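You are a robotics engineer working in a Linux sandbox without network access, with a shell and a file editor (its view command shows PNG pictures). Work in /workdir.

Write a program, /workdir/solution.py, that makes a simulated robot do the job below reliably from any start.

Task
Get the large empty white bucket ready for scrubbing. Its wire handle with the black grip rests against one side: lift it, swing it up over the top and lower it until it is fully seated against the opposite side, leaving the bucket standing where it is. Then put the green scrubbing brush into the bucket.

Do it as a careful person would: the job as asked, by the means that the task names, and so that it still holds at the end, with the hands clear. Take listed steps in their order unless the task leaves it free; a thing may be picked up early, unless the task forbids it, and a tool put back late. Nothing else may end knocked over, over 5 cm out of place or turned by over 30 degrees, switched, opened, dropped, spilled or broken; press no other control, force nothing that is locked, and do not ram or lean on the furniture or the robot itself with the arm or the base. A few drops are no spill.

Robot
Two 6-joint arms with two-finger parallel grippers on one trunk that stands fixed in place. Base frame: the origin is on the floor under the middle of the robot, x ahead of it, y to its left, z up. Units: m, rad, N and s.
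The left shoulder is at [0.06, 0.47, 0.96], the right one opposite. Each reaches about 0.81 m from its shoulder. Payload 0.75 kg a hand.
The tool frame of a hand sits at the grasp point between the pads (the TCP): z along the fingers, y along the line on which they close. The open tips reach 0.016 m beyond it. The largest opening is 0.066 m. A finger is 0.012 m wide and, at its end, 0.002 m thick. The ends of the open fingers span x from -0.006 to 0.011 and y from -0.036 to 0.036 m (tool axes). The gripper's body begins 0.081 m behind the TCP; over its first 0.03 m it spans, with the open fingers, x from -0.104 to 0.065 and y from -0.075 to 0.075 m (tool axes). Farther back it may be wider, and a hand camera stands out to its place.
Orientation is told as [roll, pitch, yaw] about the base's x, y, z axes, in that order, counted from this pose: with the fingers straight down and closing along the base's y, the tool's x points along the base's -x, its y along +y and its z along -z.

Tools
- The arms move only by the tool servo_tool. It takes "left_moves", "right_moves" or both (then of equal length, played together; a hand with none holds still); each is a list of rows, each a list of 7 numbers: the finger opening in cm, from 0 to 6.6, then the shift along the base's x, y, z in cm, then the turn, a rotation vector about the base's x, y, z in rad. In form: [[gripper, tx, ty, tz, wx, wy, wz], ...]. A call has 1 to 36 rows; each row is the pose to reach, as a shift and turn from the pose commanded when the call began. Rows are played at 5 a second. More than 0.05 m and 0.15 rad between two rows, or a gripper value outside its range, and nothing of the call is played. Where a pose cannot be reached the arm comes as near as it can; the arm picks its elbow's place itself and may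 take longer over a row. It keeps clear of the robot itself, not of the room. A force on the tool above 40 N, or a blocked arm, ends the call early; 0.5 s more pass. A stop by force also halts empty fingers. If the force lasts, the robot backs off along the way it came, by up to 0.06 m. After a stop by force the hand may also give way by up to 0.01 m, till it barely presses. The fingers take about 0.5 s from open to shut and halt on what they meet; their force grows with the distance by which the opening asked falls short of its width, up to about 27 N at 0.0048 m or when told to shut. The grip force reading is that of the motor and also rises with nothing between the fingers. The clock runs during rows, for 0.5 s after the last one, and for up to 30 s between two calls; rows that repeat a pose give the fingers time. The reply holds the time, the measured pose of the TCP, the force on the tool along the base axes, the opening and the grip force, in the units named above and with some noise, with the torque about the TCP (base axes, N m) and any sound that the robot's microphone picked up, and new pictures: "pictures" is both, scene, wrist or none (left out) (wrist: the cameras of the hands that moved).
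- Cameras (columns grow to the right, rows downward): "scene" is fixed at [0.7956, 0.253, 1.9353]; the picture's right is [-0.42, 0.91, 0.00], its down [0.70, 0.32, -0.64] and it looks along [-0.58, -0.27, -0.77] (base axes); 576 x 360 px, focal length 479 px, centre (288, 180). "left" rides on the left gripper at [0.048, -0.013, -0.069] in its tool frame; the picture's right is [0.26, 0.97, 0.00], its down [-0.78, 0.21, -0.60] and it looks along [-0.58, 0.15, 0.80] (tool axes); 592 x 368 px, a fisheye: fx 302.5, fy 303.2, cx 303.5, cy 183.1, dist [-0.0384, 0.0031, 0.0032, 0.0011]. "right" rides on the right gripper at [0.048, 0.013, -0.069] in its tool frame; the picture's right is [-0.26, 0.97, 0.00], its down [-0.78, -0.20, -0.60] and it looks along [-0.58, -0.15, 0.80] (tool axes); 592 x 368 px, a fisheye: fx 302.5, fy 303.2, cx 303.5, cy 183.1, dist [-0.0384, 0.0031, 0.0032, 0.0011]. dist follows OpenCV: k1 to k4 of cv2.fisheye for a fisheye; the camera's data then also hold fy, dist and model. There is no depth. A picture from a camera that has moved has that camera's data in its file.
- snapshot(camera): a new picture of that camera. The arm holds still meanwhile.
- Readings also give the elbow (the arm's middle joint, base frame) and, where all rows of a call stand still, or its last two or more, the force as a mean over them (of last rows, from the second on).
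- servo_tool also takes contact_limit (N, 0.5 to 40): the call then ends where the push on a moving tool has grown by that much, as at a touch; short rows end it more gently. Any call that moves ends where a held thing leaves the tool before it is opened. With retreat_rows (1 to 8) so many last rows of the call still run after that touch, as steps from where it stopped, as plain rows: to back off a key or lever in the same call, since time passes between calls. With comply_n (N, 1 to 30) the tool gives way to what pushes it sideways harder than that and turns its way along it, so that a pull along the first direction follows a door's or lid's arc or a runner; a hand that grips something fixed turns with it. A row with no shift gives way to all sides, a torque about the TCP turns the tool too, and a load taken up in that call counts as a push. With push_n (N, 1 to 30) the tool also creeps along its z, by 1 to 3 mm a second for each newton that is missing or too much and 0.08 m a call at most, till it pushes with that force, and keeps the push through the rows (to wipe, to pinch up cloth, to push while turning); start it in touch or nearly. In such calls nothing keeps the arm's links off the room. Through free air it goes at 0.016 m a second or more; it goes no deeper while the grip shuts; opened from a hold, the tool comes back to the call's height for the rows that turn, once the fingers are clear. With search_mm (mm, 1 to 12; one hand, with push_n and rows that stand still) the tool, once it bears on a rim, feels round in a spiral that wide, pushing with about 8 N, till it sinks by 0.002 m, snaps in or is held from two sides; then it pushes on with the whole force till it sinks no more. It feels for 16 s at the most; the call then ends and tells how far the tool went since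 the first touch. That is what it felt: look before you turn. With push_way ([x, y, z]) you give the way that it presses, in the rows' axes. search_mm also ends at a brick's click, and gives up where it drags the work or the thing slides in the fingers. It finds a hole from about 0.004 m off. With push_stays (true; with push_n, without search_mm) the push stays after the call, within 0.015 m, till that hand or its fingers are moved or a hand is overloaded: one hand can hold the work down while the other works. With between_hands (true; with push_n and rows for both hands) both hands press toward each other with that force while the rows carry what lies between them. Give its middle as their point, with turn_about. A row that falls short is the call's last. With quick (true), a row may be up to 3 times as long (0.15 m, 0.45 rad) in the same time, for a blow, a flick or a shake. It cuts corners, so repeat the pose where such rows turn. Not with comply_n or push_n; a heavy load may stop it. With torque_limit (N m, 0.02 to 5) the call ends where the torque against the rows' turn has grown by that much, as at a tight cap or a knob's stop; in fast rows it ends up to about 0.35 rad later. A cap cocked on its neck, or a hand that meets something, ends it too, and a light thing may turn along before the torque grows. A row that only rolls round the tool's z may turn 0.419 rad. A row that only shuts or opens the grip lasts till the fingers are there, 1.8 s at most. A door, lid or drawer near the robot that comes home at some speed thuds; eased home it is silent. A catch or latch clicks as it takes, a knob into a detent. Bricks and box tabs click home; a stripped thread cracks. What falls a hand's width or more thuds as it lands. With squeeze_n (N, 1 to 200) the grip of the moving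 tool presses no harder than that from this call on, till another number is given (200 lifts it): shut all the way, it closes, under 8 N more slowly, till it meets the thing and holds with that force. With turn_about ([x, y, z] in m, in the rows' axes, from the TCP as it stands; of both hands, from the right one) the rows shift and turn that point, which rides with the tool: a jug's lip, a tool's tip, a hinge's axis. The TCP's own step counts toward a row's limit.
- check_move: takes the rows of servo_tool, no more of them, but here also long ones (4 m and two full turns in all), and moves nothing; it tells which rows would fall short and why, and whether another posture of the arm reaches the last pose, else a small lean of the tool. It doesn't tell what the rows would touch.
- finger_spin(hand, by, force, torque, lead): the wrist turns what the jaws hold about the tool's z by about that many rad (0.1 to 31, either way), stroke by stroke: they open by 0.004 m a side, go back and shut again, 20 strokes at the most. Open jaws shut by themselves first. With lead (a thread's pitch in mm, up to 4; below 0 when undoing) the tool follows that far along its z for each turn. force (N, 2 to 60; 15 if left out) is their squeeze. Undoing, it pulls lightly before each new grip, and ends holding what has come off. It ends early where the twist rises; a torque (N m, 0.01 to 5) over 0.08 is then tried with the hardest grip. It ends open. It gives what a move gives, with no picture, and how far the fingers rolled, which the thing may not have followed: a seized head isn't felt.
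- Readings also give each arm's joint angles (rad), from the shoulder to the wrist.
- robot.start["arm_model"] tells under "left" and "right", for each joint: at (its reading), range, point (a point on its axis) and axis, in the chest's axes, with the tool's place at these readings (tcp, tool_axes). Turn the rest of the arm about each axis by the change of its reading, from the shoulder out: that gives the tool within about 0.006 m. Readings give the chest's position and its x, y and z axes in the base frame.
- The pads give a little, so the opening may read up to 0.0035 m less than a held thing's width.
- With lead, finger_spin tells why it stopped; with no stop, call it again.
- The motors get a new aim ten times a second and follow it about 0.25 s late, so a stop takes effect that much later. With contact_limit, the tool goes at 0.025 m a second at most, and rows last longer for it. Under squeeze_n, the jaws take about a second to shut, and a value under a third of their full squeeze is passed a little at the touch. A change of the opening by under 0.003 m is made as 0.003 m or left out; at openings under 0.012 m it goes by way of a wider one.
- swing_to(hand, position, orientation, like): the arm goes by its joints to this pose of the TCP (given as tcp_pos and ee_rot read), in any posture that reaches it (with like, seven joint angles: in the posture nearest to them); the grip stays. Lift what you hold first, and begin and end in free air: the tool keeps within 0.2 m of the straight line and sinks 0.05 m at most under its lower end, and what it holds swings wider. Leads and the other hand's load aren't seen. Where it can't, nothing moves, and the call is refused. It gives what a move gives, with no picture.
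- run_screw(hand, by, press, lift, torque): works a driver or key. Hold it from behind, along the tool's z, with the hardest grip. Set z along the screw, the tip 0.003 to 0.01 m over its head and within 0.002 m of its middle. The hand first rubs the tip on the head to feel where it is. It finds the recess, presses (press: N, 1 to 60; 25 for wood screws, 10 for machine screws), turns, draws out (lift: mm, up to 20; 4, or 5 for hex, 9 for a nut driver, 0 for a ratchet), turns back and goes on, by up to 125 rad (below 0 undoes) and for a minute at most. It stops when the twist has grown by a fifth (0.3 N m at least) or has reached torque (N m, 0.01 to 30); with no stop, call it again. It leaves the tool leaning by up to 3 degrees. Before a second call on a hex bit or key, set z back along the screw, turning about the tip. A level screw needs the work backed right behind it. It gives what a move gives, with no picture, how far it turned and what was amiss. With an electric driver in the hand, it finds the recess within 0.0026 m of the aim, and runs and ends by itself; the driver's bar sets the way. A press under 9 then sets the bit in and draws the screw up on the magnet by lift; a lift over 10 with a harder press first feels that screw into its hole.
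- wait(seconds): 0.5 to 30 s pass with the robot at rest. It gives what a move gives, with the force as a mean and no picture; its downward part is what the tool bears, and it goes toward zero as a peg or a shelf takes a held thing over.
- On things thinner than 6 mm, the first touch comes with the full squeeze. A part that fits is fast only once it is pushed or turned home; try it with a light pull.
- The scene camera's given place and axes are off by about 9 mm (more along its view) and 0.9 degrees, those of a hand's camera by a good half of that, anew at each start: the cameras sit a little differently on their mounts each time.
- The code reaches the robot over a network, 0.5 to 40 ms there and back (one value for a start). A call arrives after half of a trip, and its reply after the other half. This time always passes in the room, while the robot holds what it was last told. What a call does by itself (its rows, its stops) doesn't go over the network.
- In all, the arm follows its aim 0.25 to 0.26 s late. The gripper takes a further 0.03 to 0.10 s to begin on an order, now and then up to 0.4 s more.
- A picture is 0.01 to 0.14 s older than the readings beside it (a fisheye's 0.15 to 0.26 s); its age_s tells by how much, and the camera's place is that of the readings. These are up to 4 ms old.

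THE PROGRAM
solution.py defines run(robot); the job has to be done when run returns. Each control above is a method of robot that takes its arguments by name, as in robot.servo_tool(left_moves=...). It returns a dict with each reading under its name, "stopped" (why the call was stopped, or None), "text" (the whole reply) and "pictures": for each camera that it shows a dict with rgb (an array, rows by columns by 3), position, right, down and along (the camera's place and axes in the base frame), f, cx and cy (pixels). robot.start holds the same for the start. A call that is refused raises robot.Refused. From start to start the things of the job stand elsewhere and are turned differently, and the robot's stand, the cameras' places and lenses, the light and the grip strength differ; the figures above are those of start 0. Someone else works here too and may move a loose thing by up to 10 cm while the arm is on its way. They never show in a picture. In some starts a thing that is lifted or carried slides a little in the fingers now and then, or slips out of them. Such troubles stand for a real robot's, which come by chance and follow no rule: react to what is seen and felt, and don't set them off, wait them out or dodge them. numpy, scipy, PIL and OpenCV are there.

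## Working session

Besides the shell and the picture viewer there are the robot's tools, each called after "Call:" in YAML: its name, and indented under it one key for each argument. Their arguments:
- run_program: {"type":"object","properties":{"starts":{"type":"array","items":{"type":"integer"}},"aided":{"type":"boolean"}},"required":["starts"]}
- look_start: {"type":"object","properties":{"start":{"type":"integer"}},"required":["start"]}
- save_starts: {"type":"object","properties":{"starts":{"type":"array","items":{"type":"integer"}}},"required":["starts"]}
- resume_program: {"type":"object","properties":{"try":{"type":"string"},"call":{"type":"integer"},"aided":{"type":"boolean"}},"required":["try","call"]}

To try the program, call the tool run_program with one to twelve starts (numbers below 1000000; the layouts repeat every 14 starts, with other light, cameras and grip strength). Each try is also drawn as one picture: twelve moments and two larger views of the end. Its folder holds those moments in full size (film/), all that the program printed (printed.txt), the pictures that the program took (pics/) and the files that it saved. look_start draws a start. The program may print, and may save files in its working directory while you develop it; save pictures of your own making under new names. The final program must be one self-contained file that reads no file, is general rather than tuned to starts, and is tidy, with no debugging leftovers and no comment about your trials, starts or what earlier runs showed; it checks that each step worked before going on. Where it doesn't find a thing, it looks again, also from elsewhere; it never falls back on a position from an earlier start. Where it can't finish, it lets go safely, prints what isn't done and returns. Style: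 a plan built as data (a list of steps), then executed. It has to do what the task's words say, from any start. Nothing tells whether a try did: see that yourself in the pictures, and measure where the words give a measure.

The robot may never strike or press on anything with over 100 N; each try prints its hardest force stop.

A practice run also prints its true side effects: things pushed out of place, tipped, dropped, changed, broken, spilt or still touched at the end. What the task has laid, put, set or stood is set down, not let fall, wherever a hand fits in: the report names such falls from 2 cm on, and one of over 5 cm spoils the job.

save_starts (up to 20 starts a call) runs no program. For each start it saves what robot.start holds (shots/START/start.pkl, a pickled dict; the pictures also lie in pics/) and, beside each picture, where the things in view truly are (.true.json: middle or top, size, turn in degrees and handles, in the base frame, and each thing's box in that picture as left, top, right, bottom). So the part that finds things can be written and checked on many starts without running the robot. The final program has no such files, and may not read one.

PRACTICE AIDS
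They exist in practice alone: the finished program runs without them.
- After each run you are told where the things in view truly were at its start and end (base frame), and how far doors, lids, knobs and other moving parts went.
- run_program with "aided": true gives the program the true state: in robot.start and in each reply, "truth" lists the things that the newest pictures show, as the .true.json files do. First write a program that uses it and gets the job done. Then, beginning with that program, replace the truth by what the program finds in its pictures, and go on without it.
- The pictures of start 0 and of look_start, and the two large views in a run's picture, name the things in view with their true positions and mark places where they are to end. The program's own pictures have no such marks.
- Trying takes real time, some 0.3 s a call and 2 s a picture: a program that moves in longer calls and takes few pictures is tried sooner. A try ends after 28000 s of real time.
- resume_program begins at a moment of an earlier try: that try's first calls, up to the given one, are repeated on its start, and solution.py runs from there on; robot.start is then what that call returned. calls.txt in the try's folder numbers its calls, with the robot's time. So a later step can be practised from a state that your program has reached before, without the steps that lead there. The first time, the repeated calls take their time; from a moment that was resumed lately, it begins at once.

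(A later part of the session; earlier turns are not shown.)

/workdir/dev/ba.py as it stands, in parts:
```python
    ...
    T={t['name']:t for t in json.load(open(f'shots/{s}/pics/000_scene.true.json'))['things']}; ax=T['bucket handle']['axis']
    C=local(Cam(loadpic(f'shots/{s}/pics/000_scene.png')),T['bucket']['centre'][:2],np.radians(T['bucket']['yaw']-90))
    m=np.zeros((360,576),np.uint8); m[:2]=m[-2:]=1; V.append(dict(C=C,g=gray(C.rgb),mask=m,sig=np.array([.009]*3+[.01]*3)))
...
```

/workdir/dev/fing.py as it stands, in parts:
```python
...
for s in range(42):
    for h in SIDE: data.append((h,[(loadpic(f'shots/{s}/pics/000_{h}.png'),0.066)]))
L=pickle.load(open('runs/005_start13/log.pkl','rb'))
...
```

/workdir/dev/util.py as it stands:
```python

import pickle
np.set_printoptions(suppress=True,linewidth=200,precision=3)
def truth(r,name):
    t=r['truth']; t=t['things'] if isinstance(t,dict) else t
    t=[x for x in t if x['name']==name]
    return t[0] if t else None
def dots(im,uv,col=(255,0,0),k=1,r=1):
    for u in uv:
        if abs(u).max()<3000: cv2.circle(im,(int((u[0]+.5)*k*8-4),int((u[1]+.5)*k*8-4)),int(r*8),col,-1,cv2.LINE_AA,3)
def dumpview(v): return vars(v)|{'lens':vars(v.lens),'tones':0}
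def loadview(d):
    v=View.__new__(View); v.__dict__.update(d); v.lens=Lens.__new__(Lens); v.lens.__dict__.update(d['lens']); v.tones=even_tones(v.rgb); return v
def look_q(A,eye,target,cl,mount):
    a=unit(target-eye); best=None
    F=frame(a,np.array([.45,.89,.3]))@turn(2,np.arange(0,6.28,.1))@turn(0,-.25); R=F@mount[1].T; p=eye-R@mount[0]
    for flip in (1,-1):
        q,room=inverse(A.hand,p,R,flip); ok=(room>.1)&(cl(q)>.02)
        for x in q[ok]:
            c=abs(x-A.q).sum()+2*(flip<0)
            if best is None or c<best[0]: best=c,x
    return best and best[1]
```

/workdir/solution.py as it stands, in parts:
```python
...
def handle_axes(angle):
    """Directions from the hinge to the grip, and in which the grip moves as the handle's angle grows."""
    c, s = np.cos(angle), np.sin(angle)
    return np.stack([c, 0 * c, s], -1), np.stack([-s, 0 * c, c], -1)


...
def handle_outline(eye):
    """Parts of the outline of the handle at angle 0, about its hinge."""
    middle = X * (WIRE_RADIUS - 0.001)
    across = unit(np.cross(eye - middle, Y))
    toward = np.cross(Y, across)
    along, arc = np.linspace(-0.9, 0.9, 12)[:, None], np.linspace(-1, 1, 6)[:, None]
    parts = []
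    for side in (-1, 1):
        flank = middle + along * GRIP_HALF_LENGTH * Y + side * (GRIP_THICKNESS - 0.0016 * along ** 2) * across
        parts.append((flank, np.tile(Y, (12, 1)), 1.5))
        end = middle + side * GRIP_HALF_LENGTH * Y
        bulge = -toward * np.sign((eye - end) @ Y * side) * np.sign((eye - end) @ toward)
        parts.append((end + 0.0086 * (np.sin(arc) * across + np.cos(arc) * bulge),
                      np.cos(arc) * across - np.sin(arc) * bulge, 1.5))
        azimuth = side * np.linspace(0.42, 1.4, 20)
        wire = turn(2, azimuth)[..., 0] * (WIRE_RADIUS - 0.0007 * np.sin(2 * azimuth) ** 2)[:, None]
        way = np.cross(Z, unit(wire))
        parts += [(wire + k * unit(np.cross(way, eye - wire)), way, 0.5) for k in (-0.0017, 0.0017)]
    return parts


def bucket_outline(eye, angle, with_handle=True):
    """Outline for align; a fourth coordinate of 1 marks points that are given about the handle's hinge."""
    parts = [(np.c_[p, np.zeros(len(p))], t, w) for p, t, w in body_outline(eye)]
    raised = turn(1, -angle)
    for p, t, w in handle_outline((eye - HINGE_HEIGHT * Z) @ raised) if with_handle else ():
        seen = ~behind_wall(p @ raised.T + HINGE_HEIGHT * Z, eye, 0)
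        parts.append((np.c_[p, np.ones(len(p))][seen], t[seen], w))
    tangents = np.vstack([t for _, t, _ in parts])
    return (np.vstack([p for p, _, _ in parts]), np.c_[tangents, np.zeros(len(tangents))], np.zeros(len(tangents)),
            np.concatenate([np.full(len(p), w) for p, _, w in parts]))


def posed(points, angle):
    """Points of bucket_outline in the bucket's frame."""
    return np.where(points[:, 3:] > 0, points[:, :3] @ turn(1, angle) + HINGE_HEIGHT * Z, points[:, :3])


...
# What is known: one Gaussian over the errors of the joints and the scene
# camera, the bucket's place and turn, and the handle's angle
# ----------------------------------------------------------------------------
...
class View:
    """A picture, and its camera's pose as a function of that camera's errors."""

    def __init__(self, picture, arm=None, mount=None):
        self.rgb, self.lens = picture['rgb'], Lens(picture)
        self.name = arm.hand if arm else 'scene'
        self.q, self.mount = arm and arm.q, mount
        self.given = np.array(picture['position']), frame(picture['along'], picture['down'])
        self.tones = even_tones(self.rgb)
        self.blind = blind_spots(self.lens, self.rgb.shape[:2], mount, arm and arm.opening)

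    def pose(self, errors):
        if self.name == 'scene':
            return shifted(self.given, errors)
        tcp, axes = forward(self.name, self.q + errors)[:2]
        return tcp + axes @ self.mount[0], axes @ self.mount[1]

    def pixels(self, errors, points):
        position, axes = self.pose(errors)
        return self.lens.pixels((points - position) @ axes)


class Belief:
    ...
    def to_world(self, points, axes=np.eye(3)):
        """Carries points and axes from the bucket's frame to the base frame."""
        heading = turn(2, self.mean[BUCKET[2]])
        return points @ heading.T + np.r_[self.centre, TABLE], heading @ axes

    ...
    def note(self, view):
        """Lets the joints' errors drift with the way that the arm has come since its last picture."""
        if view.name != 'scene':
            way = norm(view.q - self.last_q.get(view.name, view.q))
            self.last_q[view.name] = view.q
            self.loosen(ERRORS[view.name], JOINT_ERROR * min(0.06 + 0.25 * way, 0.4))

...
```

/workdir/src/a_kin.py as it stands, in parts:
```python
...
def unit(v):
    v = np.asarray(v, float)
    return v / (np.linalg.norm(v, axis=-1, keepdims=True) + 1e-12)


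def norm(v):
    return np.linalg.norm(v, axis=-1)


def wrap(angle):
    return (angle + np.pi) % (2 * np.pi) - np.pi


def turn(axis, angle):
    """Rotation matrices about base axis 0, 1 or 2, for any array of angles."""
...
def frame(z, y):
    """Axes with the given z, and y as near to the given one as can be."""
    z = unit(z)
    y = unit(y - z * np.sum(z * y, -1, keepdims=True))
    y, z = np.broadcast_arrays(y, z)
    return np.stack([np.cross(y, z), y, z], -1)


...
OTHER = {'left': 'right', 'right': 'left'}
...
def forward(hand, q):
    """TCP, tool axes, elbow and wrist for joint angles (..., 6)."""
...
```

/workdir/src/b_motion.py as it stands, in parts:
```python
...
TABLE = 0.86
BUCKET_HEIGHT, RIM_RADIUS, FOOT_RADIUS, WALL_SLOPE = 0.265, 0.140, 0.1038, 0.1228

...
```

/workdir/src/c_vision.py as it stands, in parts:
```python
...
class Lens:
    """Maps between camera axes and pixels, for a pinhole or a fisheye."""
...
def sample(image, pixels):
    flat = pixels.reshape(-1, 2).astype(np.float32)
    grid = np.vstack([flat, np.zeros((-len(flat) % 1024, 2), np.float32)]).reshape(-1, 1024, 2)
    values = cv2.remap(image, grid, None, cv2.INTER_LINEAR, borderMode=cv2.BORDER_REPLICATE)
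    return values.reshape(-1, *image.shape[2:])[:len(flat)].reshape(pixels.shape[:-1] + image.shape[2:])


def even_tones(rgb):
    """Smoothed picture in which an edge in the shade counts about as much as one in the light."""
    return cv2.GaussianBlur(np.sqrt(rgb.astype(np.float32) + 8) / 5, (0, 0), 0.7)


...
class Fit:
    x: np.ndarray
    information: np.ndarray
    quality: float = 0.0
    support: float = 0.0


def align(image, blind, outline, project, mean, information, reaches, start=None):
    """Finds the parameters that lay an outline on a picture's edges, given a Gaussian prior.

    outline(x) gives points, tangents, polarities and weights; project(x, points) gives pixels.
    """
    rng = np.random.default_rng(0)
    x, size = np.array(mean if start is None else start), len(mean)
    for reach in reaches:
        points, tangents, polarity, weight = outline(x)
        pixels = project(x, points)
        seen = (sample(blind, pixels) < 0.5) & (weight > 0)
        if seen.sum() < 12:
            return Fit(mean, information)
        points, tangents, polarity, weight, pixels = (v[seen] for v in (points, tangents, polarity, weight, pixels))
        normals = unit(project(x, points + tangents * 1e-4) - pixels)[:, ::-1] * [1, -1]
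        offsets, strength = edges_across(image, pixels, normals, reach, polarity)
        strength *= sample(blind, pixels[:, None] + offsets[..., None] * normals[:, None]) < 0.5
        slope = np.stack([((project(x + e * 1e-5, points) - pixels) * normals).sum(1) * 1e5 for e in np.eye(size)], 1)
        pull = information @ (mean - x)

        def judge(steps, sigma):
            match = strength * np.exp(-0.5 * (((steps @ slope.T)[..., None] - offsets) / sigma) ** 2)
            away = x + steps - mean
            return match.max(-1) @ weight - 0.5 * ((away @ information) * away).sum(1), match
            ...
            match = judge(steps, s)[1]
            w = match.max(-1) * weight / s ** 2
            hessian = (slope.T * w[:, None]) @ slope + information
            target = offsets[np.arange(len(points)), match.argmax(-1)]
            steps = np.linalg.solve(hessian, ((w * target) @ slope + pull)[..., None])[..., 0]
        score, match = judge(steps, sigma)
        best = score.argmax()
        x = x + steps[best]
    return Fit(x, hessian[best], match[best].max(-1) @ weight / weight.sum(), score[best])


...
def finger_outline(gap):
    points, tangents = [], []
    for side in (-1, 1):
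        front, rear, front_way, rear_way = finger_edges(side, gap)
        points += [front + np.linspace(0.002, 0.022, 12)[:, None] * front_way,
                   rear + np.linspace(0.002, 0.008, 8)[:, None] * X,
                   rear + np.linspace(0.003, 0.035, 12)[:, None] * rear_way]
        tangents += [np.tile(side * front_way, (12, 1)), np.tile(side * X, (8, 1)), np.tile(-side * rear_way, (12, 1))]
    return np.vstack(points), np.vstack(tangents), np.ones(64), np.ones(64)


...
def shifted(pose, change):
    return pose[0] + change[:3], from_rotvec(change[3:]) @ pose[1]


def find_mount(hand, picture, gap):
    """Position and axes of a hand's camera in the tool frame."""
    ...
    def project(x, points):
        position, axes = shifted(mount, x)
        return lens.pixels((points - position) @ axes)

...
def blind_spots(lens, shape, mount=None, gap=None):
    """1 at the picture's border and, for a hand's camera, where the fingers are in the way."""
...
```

View /workdir/dev/c.png

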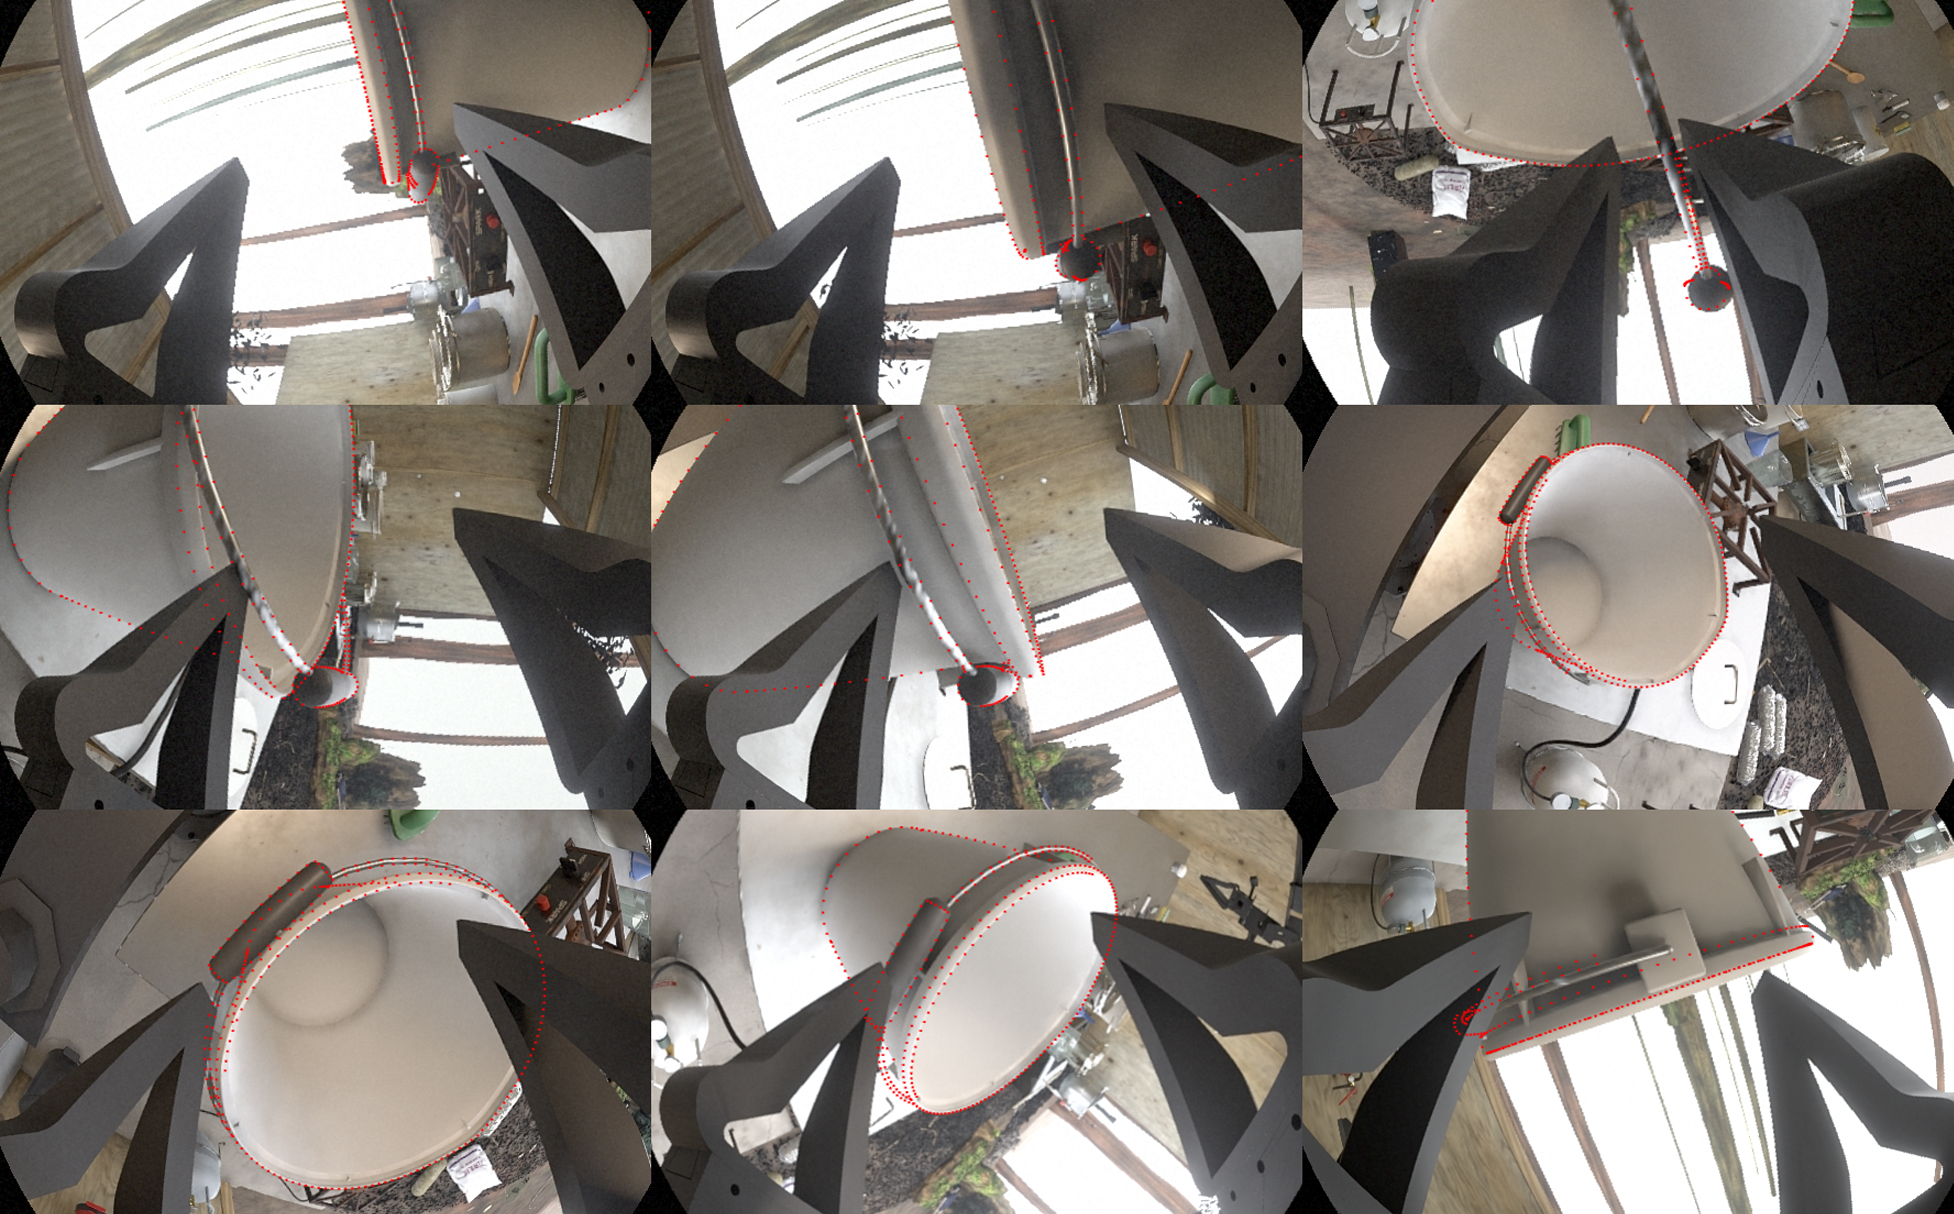

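```bash
cd /workdir; cat > src/d_bucket.py <<'EOF'


# ----------------------------------------------------------------------------
# The bucket, in its own frame: origin under its middle, x toward the side
# where the grip rests at first (the spout is opposite), y along the hinge
# ----------------------------------------------------------------------------
HINGE_HEIGHT, WIRE_RADIUS, WIRE_THICKNESS = 0.245, 0.1466, 0.0018
GRIP_RADIUS, GRIP_HALF_LENGTH, GRIP_THICKNESS, GRIP_END = 0.146, 0.042, 0.0103, 0.0086
BEAD_RADIUS, BEAD_HEIGHT, BEAD_SIZE = 0.1375, 0.2618, np.array([0.0027, 0.0027, 0.0035])
LIP_RADIUS, LIP_HEIGHT = 0.139, 0.2534
SPOUT_DEPTH, SPOUT_WIDTH = 0.0102, 0.4425
RESTING, SEATED = -0.052, np.pi + 0.052


def handle_axes(angle):
    """Directions from the hinge to the grip, and in which the grip moves as the handle's angle grows."""
    c, s = np.cos(angle), np.sin(angle)
    return np.stack([c, 0 * c, s], -1), np.stack([-s, 0 * c, c], -1)


def in_sight(points, eye, inset):
    """Whether the line from each point to the eye misses the bucket's body, taken as a solid."""
    way = eye - points
    steps = np.minimum(np.geomspace(0.004, 0.32, 28), norm(way)[:, None])
    p = points[:, None] + unit(way)[:, None] * steps[..., None]
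    z = p[..., 2]
    radius = np.where(z > LIP_HEIGHT, RIM_RADIUS, FOOT_RADIUS + WALL_SLOPE * z)
    return ~((norm(p[..., :2]) < radius - inset) & (z > 0) & (z < BUCKET_HEIGHT - inset)).any(1)


def wall_sides(eye):
    """Outward directions (..., 2, 3) at which the wall turns away from an eye, and whether it does at all."""
    spread = np.arccos(np.clip((FOOT_RADIUS + WALL_SLOPE * eye[..., 2]) / norm(eye[..., :2]), -1, 1))
    azimuth = np.arctan2(eye[..., 1], eye[..., 0])[..., None] + spread[..., None] * [-1, 1]
    return turn(2, azimuth)[..., 0], spread > 0.2


def body_outline(eye):
    """Parts of the body's outline as seen from an eye: points, steps to the next point, and weights."""
    def spout(a):
        return SPOUT_DEPTH * np.clip(1 - abs(wrap(a - np.pi)) / SPOUT_WIDTH, 0, 1) ** 1.22

    azimuth, pitch = np.linspace(-np.pi, np.pi, 120, endpoint=False, retstep=True)
    out = turn(2, azimuth)[..., 0]
    around = np.cross(Z, out) * pitch * BEAD_RADIUS
    along = around + out * (spout(azimuth + pitch / 2) - spout(azimuth - pitch / 2))[:, None]
    bead = out * (BEAD_RADIUS + spout(azimuth))[:, None] + BEAD_HEIGHT * Z
    skin = BEAD_SIZE * unit(BEAD_SIZE * np.cross(along, eye - bead))
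    lip = out * (LIP_RADIUS + spout(azimuth))[:, None] + LIP_HEIGHT * Z
    foot = out[::2] * FOOT_RADIUS + 0.002 * Z
    near = out @ eye > RIM_RADIUS
    steep = eye[2] - BEAD_HEIGHT > 2 * (out @ eye - RIM_RADIUS)
    parts = [(bead - skin, along, 1.0 * near),
             (bead + skin, along, np.where(near, 0.7 * steep, in_sight(bead + skin, eye, 0.003))),
             (lip, along, 0.7 * (near & ~steep)),
             (foot, 1.5 * around[::2], 0.7 * in_sight(foot, eye, 0.001))]
    sides, seen = wall_sides(eye)
    for side in sides:
        way = side * WALL_SLOPE + Z
        parts.append((side * FOOT_RADIUS + np.arange(0.015, 0.225, 0.01)[:, None] * way, 0.01 * way, 1.0 * seen))
    return parts


def handle_outline(eye):
    """Parts of the outline of the handle at angle 0, about its hinge."""
    middle = X * GRIP_RADIUS
    across = unit(np.cross(eye - middle, Y))
    toward = np.cross(Y, across)
    along, arc = np.linspace(-0.9, 0.9, 14)[:, None], np.linspace(-1.2, 1.2, 8)[:, None]
    parts = []
    for side in (-1, 1):
        thickness = GRIP_THICKNESS + (GRIP_END - GRIP_THICKNESS) * along ** 2
        parts.append((middle + along * GRIP_HALF_LENGTH * Y + side * thickness * across, 0.006 * Y, 1.5))
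        end = middle + side * GRIP_HALF_LENGTH * Y
        bulge = -toward * np.sign((eye - end) @ Y * side) * np.sign((eye - end) @ toward)
        parts.append((end + GRIP_END * (np.sin(arc) * across + np.cos(arc) * bulge),
                      0.003 * (np.cos(arc) * across - np.sin(arc) * bulge), 2.0))
        wire = turn(2, side * np.linspace(0.36, 1.4, 24))[..., 0] * WIRE_RADIUS
        way = np.cross(Z, unit(wire)) * 0.0066
        parts += [(wire + k * WIRE_THICKNESS * unit(np.cross(way, eye - wire)), way, 0.6) for k in (-1, 1)]
    return parts


def bucket_outline(eye, angle, handle_weight=1.0):
    """Outline for align; a fourth coordinate of 1 marks points that are given about the handle's hinge."""
    raised = turn(1, -angle)
    parts = [(p, t, w, 0) for p, t, w in body_outline(eye)]
    parts += [(p, t, w * handle_weight * in_sight(p @ raised.T + HINGE_HEIGHT * Z, eye, 0), 1)
              for p, t, w in handle_outline((eye - HINGE_HEIGHT * Z) @ raised)]
    points = np.vstack([np.c_[p, np.full(len(p), mark)] for p, _, _, mark in parts])
    steps = np.vstack([np.c_[t + 0 * p, np.zeros(len(p))] for p, t, _, _ in parts])
    return points, steps, np.zeros(len(points)), np.concatenate([w + 0 * p[:, 0] for p, _, w, _ in parts])


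def posed(points, angle):
    """Points of bucket_outline in the bucket's frame."""
    return np.where(points[:, 3:] > 0, points[:, :3] @ turn(1, angle) + HINGE_HEIGHT * Z, points[:, :3])


def bucket_candidates(view, errors, count=6):
    """Places on the bench, best first, at which a bucket's rim and sides would lie on the picture's edges."""
    grid = np.stack(np.meshgrid(np.arange(0.22, 0.72, 0.006), np.arange(-0.4, 0.4, 0.006), TABLE), -1).reshape(-1, 3)
    out = turn(2, np.linspace(0, 2 * np.pi, 40, endpoint=False))[..., 0]
    sides = np.repeat(wall_sides(view.pose(errors)[0] - grid)[0], 7, axis=1)
    ways = sides * WALL_SLOPE + Z
    points = grid[:, None] + np.hstack([out * RIM_RADIUS + BEAD_HEIGHT * Z + 0 * grid[:, None],
                                        sides * FOOT_RADIUS + ways * np.tile(np.linspace(0.03, 0.2, 7), 2)[:, None]])
    pixels = view.pixels(errors, points)
    along = unit(view.pixels(errors, points + 1e-3 * np.hstack([np.cross(Z, out) + 0 * grid[:, None], ways])) - pixels)
    blur = max(1.5, 0.005 * view.lens.focal[0] / norm(view.pose(errors)[0] - [0.45, 0, 1.1]))
    smooth = cv2.GaussianBlur(view.tones.mean(2), (0, 0), blur)
    slope = sample(np.dstack(np.gradient(smooth)[::-1]) * (1 - view.blind[..., None]) * blur, pixels)
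    across = abs(slope[..., 0] * along[..., 1] - slope[..., 1] * along[..., 0])
    score = (across / (norm(slope) + 1e-9)) ** 6 * across / (across + 0.03)
    score = score.sum(1)
    found = []
    for _ in range(count):
        found.append(grid[score.argmax(), :2])
        score[norm(grid[:, :2] - found[-1]) < 0.025] = 0
    return found


# ----------------------------------------------------------------------------
# What is known: one Gaussian over the errors of the joints and the scene
# camera, the bucket's place and turn, and the handle's angle
# ----------------------------------------------------------------------------
ERRORS = {'left': np.arange(0, 6), 'right': np.arange(6, 12), 'scene': np.arange(12, 18)}
PLACE, HEADING, HANDLE = np.arange(18, 20), 20, 21
JOINT_ERROR = np.array([0.016, 0.02, 0.02, 0.04, 0.035, 0.035])


class View:
    """A picture, and its camera's pose as a function of that camera's errors."""

    def __init__(self, picture, arm=None, mount=None):
        self.rgb, self.lens = picture['rgb'], Lens(picture)
        self.name = arm.hand if arm else 'scene'
        self.q, self.mount = arm and arm.q, mount
        self.given = np.array(picture['position']), frame(picture['along'], picture['down'])
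        self.tones = even_tones(self.rgb)
        self.blind = blind_spots(self.lens, self.rgb.shape[:2], mount, arm and arm.opening)

    def pose(self, errors):
        if self.name == 'scene':
            return shifted(self.given, errors)
        tcp, axes = forward(self.name, self.q + errors)[:2]
        return tcp + axes @ self.mount[0], axes @ self.mount[1]

    def pixels(self, errors, points):
        position, axes = self.pose(errors)
        return self.lens.pixels((points - position) @ axes)


class Belief:
    def __init__(self):
        self.mean = np.zeros(22)
        self.mean[HANDLE] = RESTING
        self.cov = np.diag(np.r_[JOINT_ERROR, JOINT_ERROR, [0.007] * 3, [0.01] * 3, 0.03, 0.03, 0.2, 0.005] ** 2)
        self.last_q = {}
        self.quality, self.support = 0.0, -np.inf

    @property
    def centre(self):
        return self.mean[PLACE]

    def to_world(self, points, axes=np.eye(3)):
        """Carries points and axes from the bucket's frame to the base frame."""
        heading = turn(2, self.mean[HEADING])
        return points @ heading.T + np.r_[self.centre, TABLE], heading @ axes

    def loosen(self, index, sigma):
        self.cov[index, index] += np.square(sigma)

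    def supposing(self, index, mean, sigma):
        """A copy in which some values are set anew."""
        new = copy.deepcopy(self)
        new.mean[index] = mean
        new.cov[index] = new.cov[:, index] = 0
        new.loosen(index, sigma)
        return new

    def note(self, view):
        """Lets the joints' errors drift with the way that the arm has come since its last picture."""
        if view.name != 'scene':
            way = norm(view.q - self.last_q.get(view.name, view.q))
            self.last_q[view.name] = view.q
            self.loosen(ERRORS[view.name], JOINT_ERROR * min(0.05 + 0.2 * way, 0.35))

    def seeing(self, view, reaches=(24, 12, 6, 3), handle_weight=1.0):
        """A copy that has taken in the bucket's outline in a picture."""
        index = np.r_[ERRORS[view.name], PLACE, HEADING, HANDLE]

        def outline(x):
            eye = (view.pose(x[:6])[0] - [x[6], x[7], TABLE]) @ turn(2, x[8])
            return bucket_outline(eye, x[9], handle_weight)

        def project(x, points):
            return view.pixels(x[:6], posed(points, x[9]) @ turn(2, x[8]).T + [x[6], x[7], TABLE])

        before = self.cov[np.ix_(index, index)]
        prior = np.linalg.inv(before)
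        fit = align(view.tones, view.blind, outline, project, self.mean[index], prior, reaches)
        gain = self.cov[:, index] @ prior
        new = copy.deepcopy(self)
        new.mean += gain @ (fit.x - self.mean[index])
        new.cov += gain @ (np.linalg.inv(prior + (fit.information - prior) / 6) - before) @ gain.T
        new.quality, new.support = fit.quality, fit.support
        return new


def best(beliefs):
    return max(beliefs, key=lambda belief: belief.support)


def locate_bucket(belief, view):
    """Searches a picture for the bucket's body anywhere on the bench."""
    return best(belief.supposing(PLACE, place, 0.02).seeing(view, (12, 6, 3), handle_weight=0)
                for place in bucket_candidates(view, belief.mean[ERRORS[view.name]]))


def orient_bucket(belief, view, centred):
    """Tries the handle all round a body that has been found; gives the best belief and its lead over the rest."""
    tries = [centred.supposing(HEADING, heading, 0.15).seeing(view, (10, 4))
             for heading in np.arange(0, 2 * np.pi, 0.2)]
    heading = best(tries).mean[HEADING]
    rival = best(t for t in tries if abs(wrap(t.mean[HEADING] - heading)) > 0.25)
    fresh = belief.supposing(PLACE, centred.centre, 0.02).supposing(HEADING, heading, 0.05)
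    return fresh.seeing(view, (24, 12, 6, 3), start=best(tries)), best(tries).support - rival.support
EOF
python3 - <<'EOF'
s=open('src/d_bucket.py').read()
s=s.replace("def seeing(self, view, reaches=(24, 12, 6, 3), handle_weight=1.0):","def seeing(self, view, reaches=(24, 12, 6, 3), handle_weight=1.0, start=None):")
s=s.replace("self.mean[index], prior, reaches)","self.mean[index], prior, reaches,\n                    (start or self).mean[index])")
s=s.replace("fresh.seeing(view, (24, 12, 6, 3), start","fresh.seeing(view, (6, 3), start")
open('src/d_bucket.py','w').write(s)
s=open('src/b_motion.py').read()
s=s.replace("0.265, 0.140, 0.1038, 0.1228","0.265, 0.140, 0.1043, 0.1174")
open('src/b_motion.py','w').write(s)
s=open('src/c_vision.py').read()
s=s.replace("""        normals = unit(project(x, points + tangents * 1e-4) - pixels)[:, ::-1] * [1, -1]
""","""        along = (project(x, points + tangents * 0.01) - pixels) * 100
        normals, weight = unit(along)[:, ::-1] * [1, -1], weight * np.minimum(norm(along) / 4, 1.5)
""")
s=s.replace("""    return Fit(x, hessian[best], match[best].max(-1) @ weight / weight.sum(), score[best])""","""    return Fit(x, hessian[best], match[best].max(-1) @ weight / weight.sum(), score[best] - 0.3 * weight.sum())""")
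s=s.replace("    support: float = 0.0","    support: float = -np.inf")
s=s.replace("outline(x) gives points, tangents, polarities","outline(x) gives points, the steps between them, polarities")
s=s.replace("return np.vstack(points), np.vstack(tangents), np.ones(64)","return np.vstack(points), 0.0013 * np.vstack(tangents), np.ones(64)")
open('src/c_vision.py','w').write(s)
EOF
cat >> dev/util.py <<'EOF'
def loadpic(f):
    import json
    d=json.load(open(f[:-4]+'.json')); d['rgb']=cv2.imread(f)[...,::-1].copy(); return d
def overlay(v,B,tag='',gamma=.7):
    x=B.mean[np.r_[ERRORS[v.name],18:22]]; eye=(v.pose(x[:6])[0]-[x[6],x[7],TABLE])@turn(2,x[8]); o=bucket_outline(eye,x[9])
    im=(255*(v.rgb[...,::-1]/255)**gamma).astype(np.uint8).copy(); dots(im,v.pixels(x[:6],posed(o[0][o[3]>0],x[9])@turn(2,x[8]).T+[x[6],x[7],TABLE]),(0,0,255),1,.6); cv2.putText(im,tag,(5,20),0,.6,(0,200,0),2); return im
EOF
cat > dev/hdr.py <<'EOF'
import glob,sys,json,time; sys.path.insert(0,'dev'); from sheet import sheet; from zoom import zoom
for f in sorted(glob.glob('src/[a-y]_*.py'))+['dev/util.py']: exec(open(f).read())
LAY=[]
for s in range(14):
    T={t['name']:t for t in json.load(open(f'shots/{s}/pics/000_scene.true.json'))['things']}
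    LAY.append((np.array(T['bucket']['centre'][:2]),np.radians(T['bucket']['yaw']-90),np.array(T['scrubbing brush']['centre'][:2]),np.radians(T['scrubbing brush']['yaw'])))
EOF
cat > dev/t.py <<'EOF'
exec(open('dev/hdr.py').read())
for s in range(42):
    t=time.time(); v=View(loadpic(f'shots/{s}/pics/000_scene.png')); B=Belief(); B.mean[HEADING]=np.pi
    C=bucket_candidates(v,np.zeros(6)); R=[B.supposing(PLACE,c,.02).seeing(v,(12,6,3),0) for c in C]; b=best(R)
    riv=[r for r in R if norm(r.centre-b.centre)>.03]
    print(s,'err',(b.centre-LAY[s%14][0])*1000,'rank',R.index(b),'q %.2f sup %.0f'%(b.quality,b.support),'rival',('%.2f %.0f'%(best(riv).quality,best(riv).support)) if riv else '','t %.1f'%(time.time()-t),'mount q',[round(find_mount(h,loadpic(f'shots/{s}/pics/000_{h}.png'),.066)[1],2) for h in OTHER])
EOF
python3 dev/t.py
```

```text
0 err [-2.84 10.63] rank 0 q 0.75 sup 79 rival 0.25 -6 t 0.6 mount q [np.float64(0.9), np.float64(0.89)]
1 err [-4.566 -5.856] rank 0 q 0.81 sup 75 rival  t 0.4 mount q [np.float64(0.88), np.float64(0.9)]
2 err [ 6.629 -2.963] rank 0 q 0.77 sup 75 rival 0.24 -11 t 0.4 mount q [np.float64(0.92), np.float64(0.79)]
3 err [-20.95   -0.824] rank 0 q 0.75 sup 52 rival  t 0.4 mount q [np.float64(0.92), np.float64(0.9)]
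4 err [  9.387 -15.22 ] rank 0 q 0.69 sup 66 rival 0.22 -11 t 0.4 mount q [np.float64(0.92), np.float64(0.75)]
5 err [15.619 -4.819] rank 1 q 0.68 sup 47 rival 0.44 21 t 0.4 mount q [np.float64(0.91), np.float64(0.71)]
6 err [ 6.538 -5.932] rank 0 q 0.72 sup 63 rival 0.30 -1 t 0.4 mount q [np.float64(0.91), np.float64(0.74)]
7 err [ 8.122 -4.857] rank 0 q 0.65 sup 60 rival 0.36 8 t 0.5 mount q [np.float64(0.92), np.float64(0.67)]
8 err [-11.629  -9.733] rank 0 q 0.69 sup 64 rival 0.24 -9 t 0.4 mount q [np.float64(0.92), np.float64(0.69)]
9 err [-4.943 -0.745] rank 2 q 0.65 sup 60 rival  t 0.4 mount q [np.float64(0.92), np.float64(0.86)]
10 err [-19.812  -5.407] rank 5 q 0.76 sup 62 rival  t 0.6 mount q [np.float64(0.89), np.float64(0.71)]
11 err [-3.469 -2.495] rank 1 q 0.80 sup 76 rival 0.27 -5 t 0.4 mount q [np.float64(0.84), np.float64(0.63)]
12 err [-10.193  -9.201] rank 2 q 0.72 sup 59 rival  t 0.4 mount q [np.float64(0.94), np.float64(0.82)]
13 err [6.867 0.281] rank 4 q 0.72 sup 65 rival 0.33 2 t 0.4 mount q [np.float64(0.88), np.float64(0.75)]
14 err [17.683 16.61 ] rank 1 q 0.80 sup 85 rival 0.19 -20 t 0.4 mount q [np.float64(0.86), np.float64(0.79)]
15 err [-12.042  -5.863] rank 0 q 0.74 sup 75 rival 0.28 -4 t 0.4 mount q [np.float64(0.92), np.float64(0.92)]
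16 err [ 7.092 -1.504] rank 1 q 0.81 sup 76 rival  t 0.4 mount q [np.float64(0.86), np.float64(0.73)]
17 err [-5.729 -7.629] rank 0 q 0.61 sup 45 rival 0.34 5 t 0.4 mount q [np.float64(0.89), np.float64(0.86)]
18 err [-20.891  -2.322] rank 0 q 0.72 sup 52 rival 0.32 1 t 0.4 mount q [np.float64(0.9), np.float64(0.89)]
19 err [-1.689 -9.591] rank 2 q 0.69 sup 60 rival 0.27 -5 t 0.4 mount q [np.float64(0.88), np.float64(0.76)]
20 err [-1.033  8.998] rank 3 q 0.75 sup 69 rival 0.28 -4 t 0.6 mount q [np.float64(0.91), np.float64(0.71)]
21 err [-15.109  15.414] rank 3 q 0.63 sup 56 rival 0.24 -12 t 0.5 mount q [np.float64(0.92), np.float64(0.84)]
22 err [-4.724 -5.642] rank 0 q 0.70 sup 58 rival 0.33 3 t 0.4 mount q [np.float64(0.86), np.float64(0.72)]
23 err [6.246 1.719] rank 1 q 0.72 sup 55 rival  t 0.6 mount q [np.float64(0.91), np.float64(0.72)]
24 err [2.37 3.59] rank 0 q 0.68 sup 53 rival 0.32 1 t 0.5 mount q [np.float64(0.88), np.float64(0.83)]
25 err [-3.97   1.271] rank 0 q 0.74 sup 65 rival 0.25 -8 t 0.4 mount q [np.float64(0.88), np.float64(0.77)]
26 err [ 6.491 -7.113] rank 0 q 0.67 sup 44 rival 0.40 12 t 0.4 mount q [np.float64(0.91), np.float64(0.68)]
27 err [12.571 -8.504] rank 0 q 0.65 sup 60 rival  t 0.4 mount q [np.float64(0.84), np.float64(0.64)]
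28 err [  7.961 -15.239] rank 2 q 0.70 sup 67 rival 0.25 -9 t 0.4 mount q [np.float64(0.83), np.float64(0.88)]
29 err [ 4.687 -7.006] rank 0 q 0.80 sup 74 rival 0.28 -5 t 0.4 mount q [np.float64(0.84), np.float64(0.91)]
30 err [-6.764 -4.585] rank 0 q 0.78 sup 75 rival 0.64 46 t 0.5 mount q [np.float64(0.85), np.float64(0.71)]
31 err [7.687 1.022] rank 2 q 0.68 sup 64 rival 0.40 12 t 0.4 mount q [np.float64(0.91), np.float64(0.89)]
32 err [ 0.585 -3.085] rank 0 q 0.67 sup 52 rival 0.26 -8 t 0.4 mount q [np.float64(0.89), np.float64(0.7)]
33 err [-21.675  -0.274] rank 0 q 0.76 sup 76 rival 0.23 -11 t 0.4 mount q [np.float64(0.91), np.float64(0.7)]
34 err [11.714 20.692] rank 3 q 0.70 sup 50 rival 0.44 14 t 0.4 mount q [np.float64(0.93), np.float64(0.74)]
35 err [ 3.997 15.868] rank 0 q 0.59 sup 37 rival 0.39 8 t 0.4 mount q [np.float64(0.91), np.float64(0.82)]
36 err [1.697 5.328] rank 0 q 0.75 sup 66 rival  t 0.4 mount q [np.float64(0.88), np.float64(0.82)]
37 err [-3.331 -4.805] rank 5 q 0.73 sup 60 rival 0.33 3 t 0.4 mount q [np.float64(0.92), np.float64(0.67)]
38 err [ 8.666 -6.415] rank 0 q 0.72 sup 64 rival 0.28 -5 t 0.4 mount q [np.float64(0.89), np.float64(0.81)]
39 err [14.163  1.271] rank 2 q 0.75 sup 72 rival 0.30 -2 t 0.4 mount q [np.float64(0.87), np.float64(0.76)]
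40 err [ 1.39  -2.897] rank 0 q 0.62 sup 34 rival 0.42 17 t 0.4 mount q [np.float64(0.93), np.float64(0.85)]
41 err [ 21.491 -18.686] rank 0 q 0.63 sup 39 rival 0.36 9 t 0.5 mount q [np.float64(0.9), np.float64(0.68)]
```

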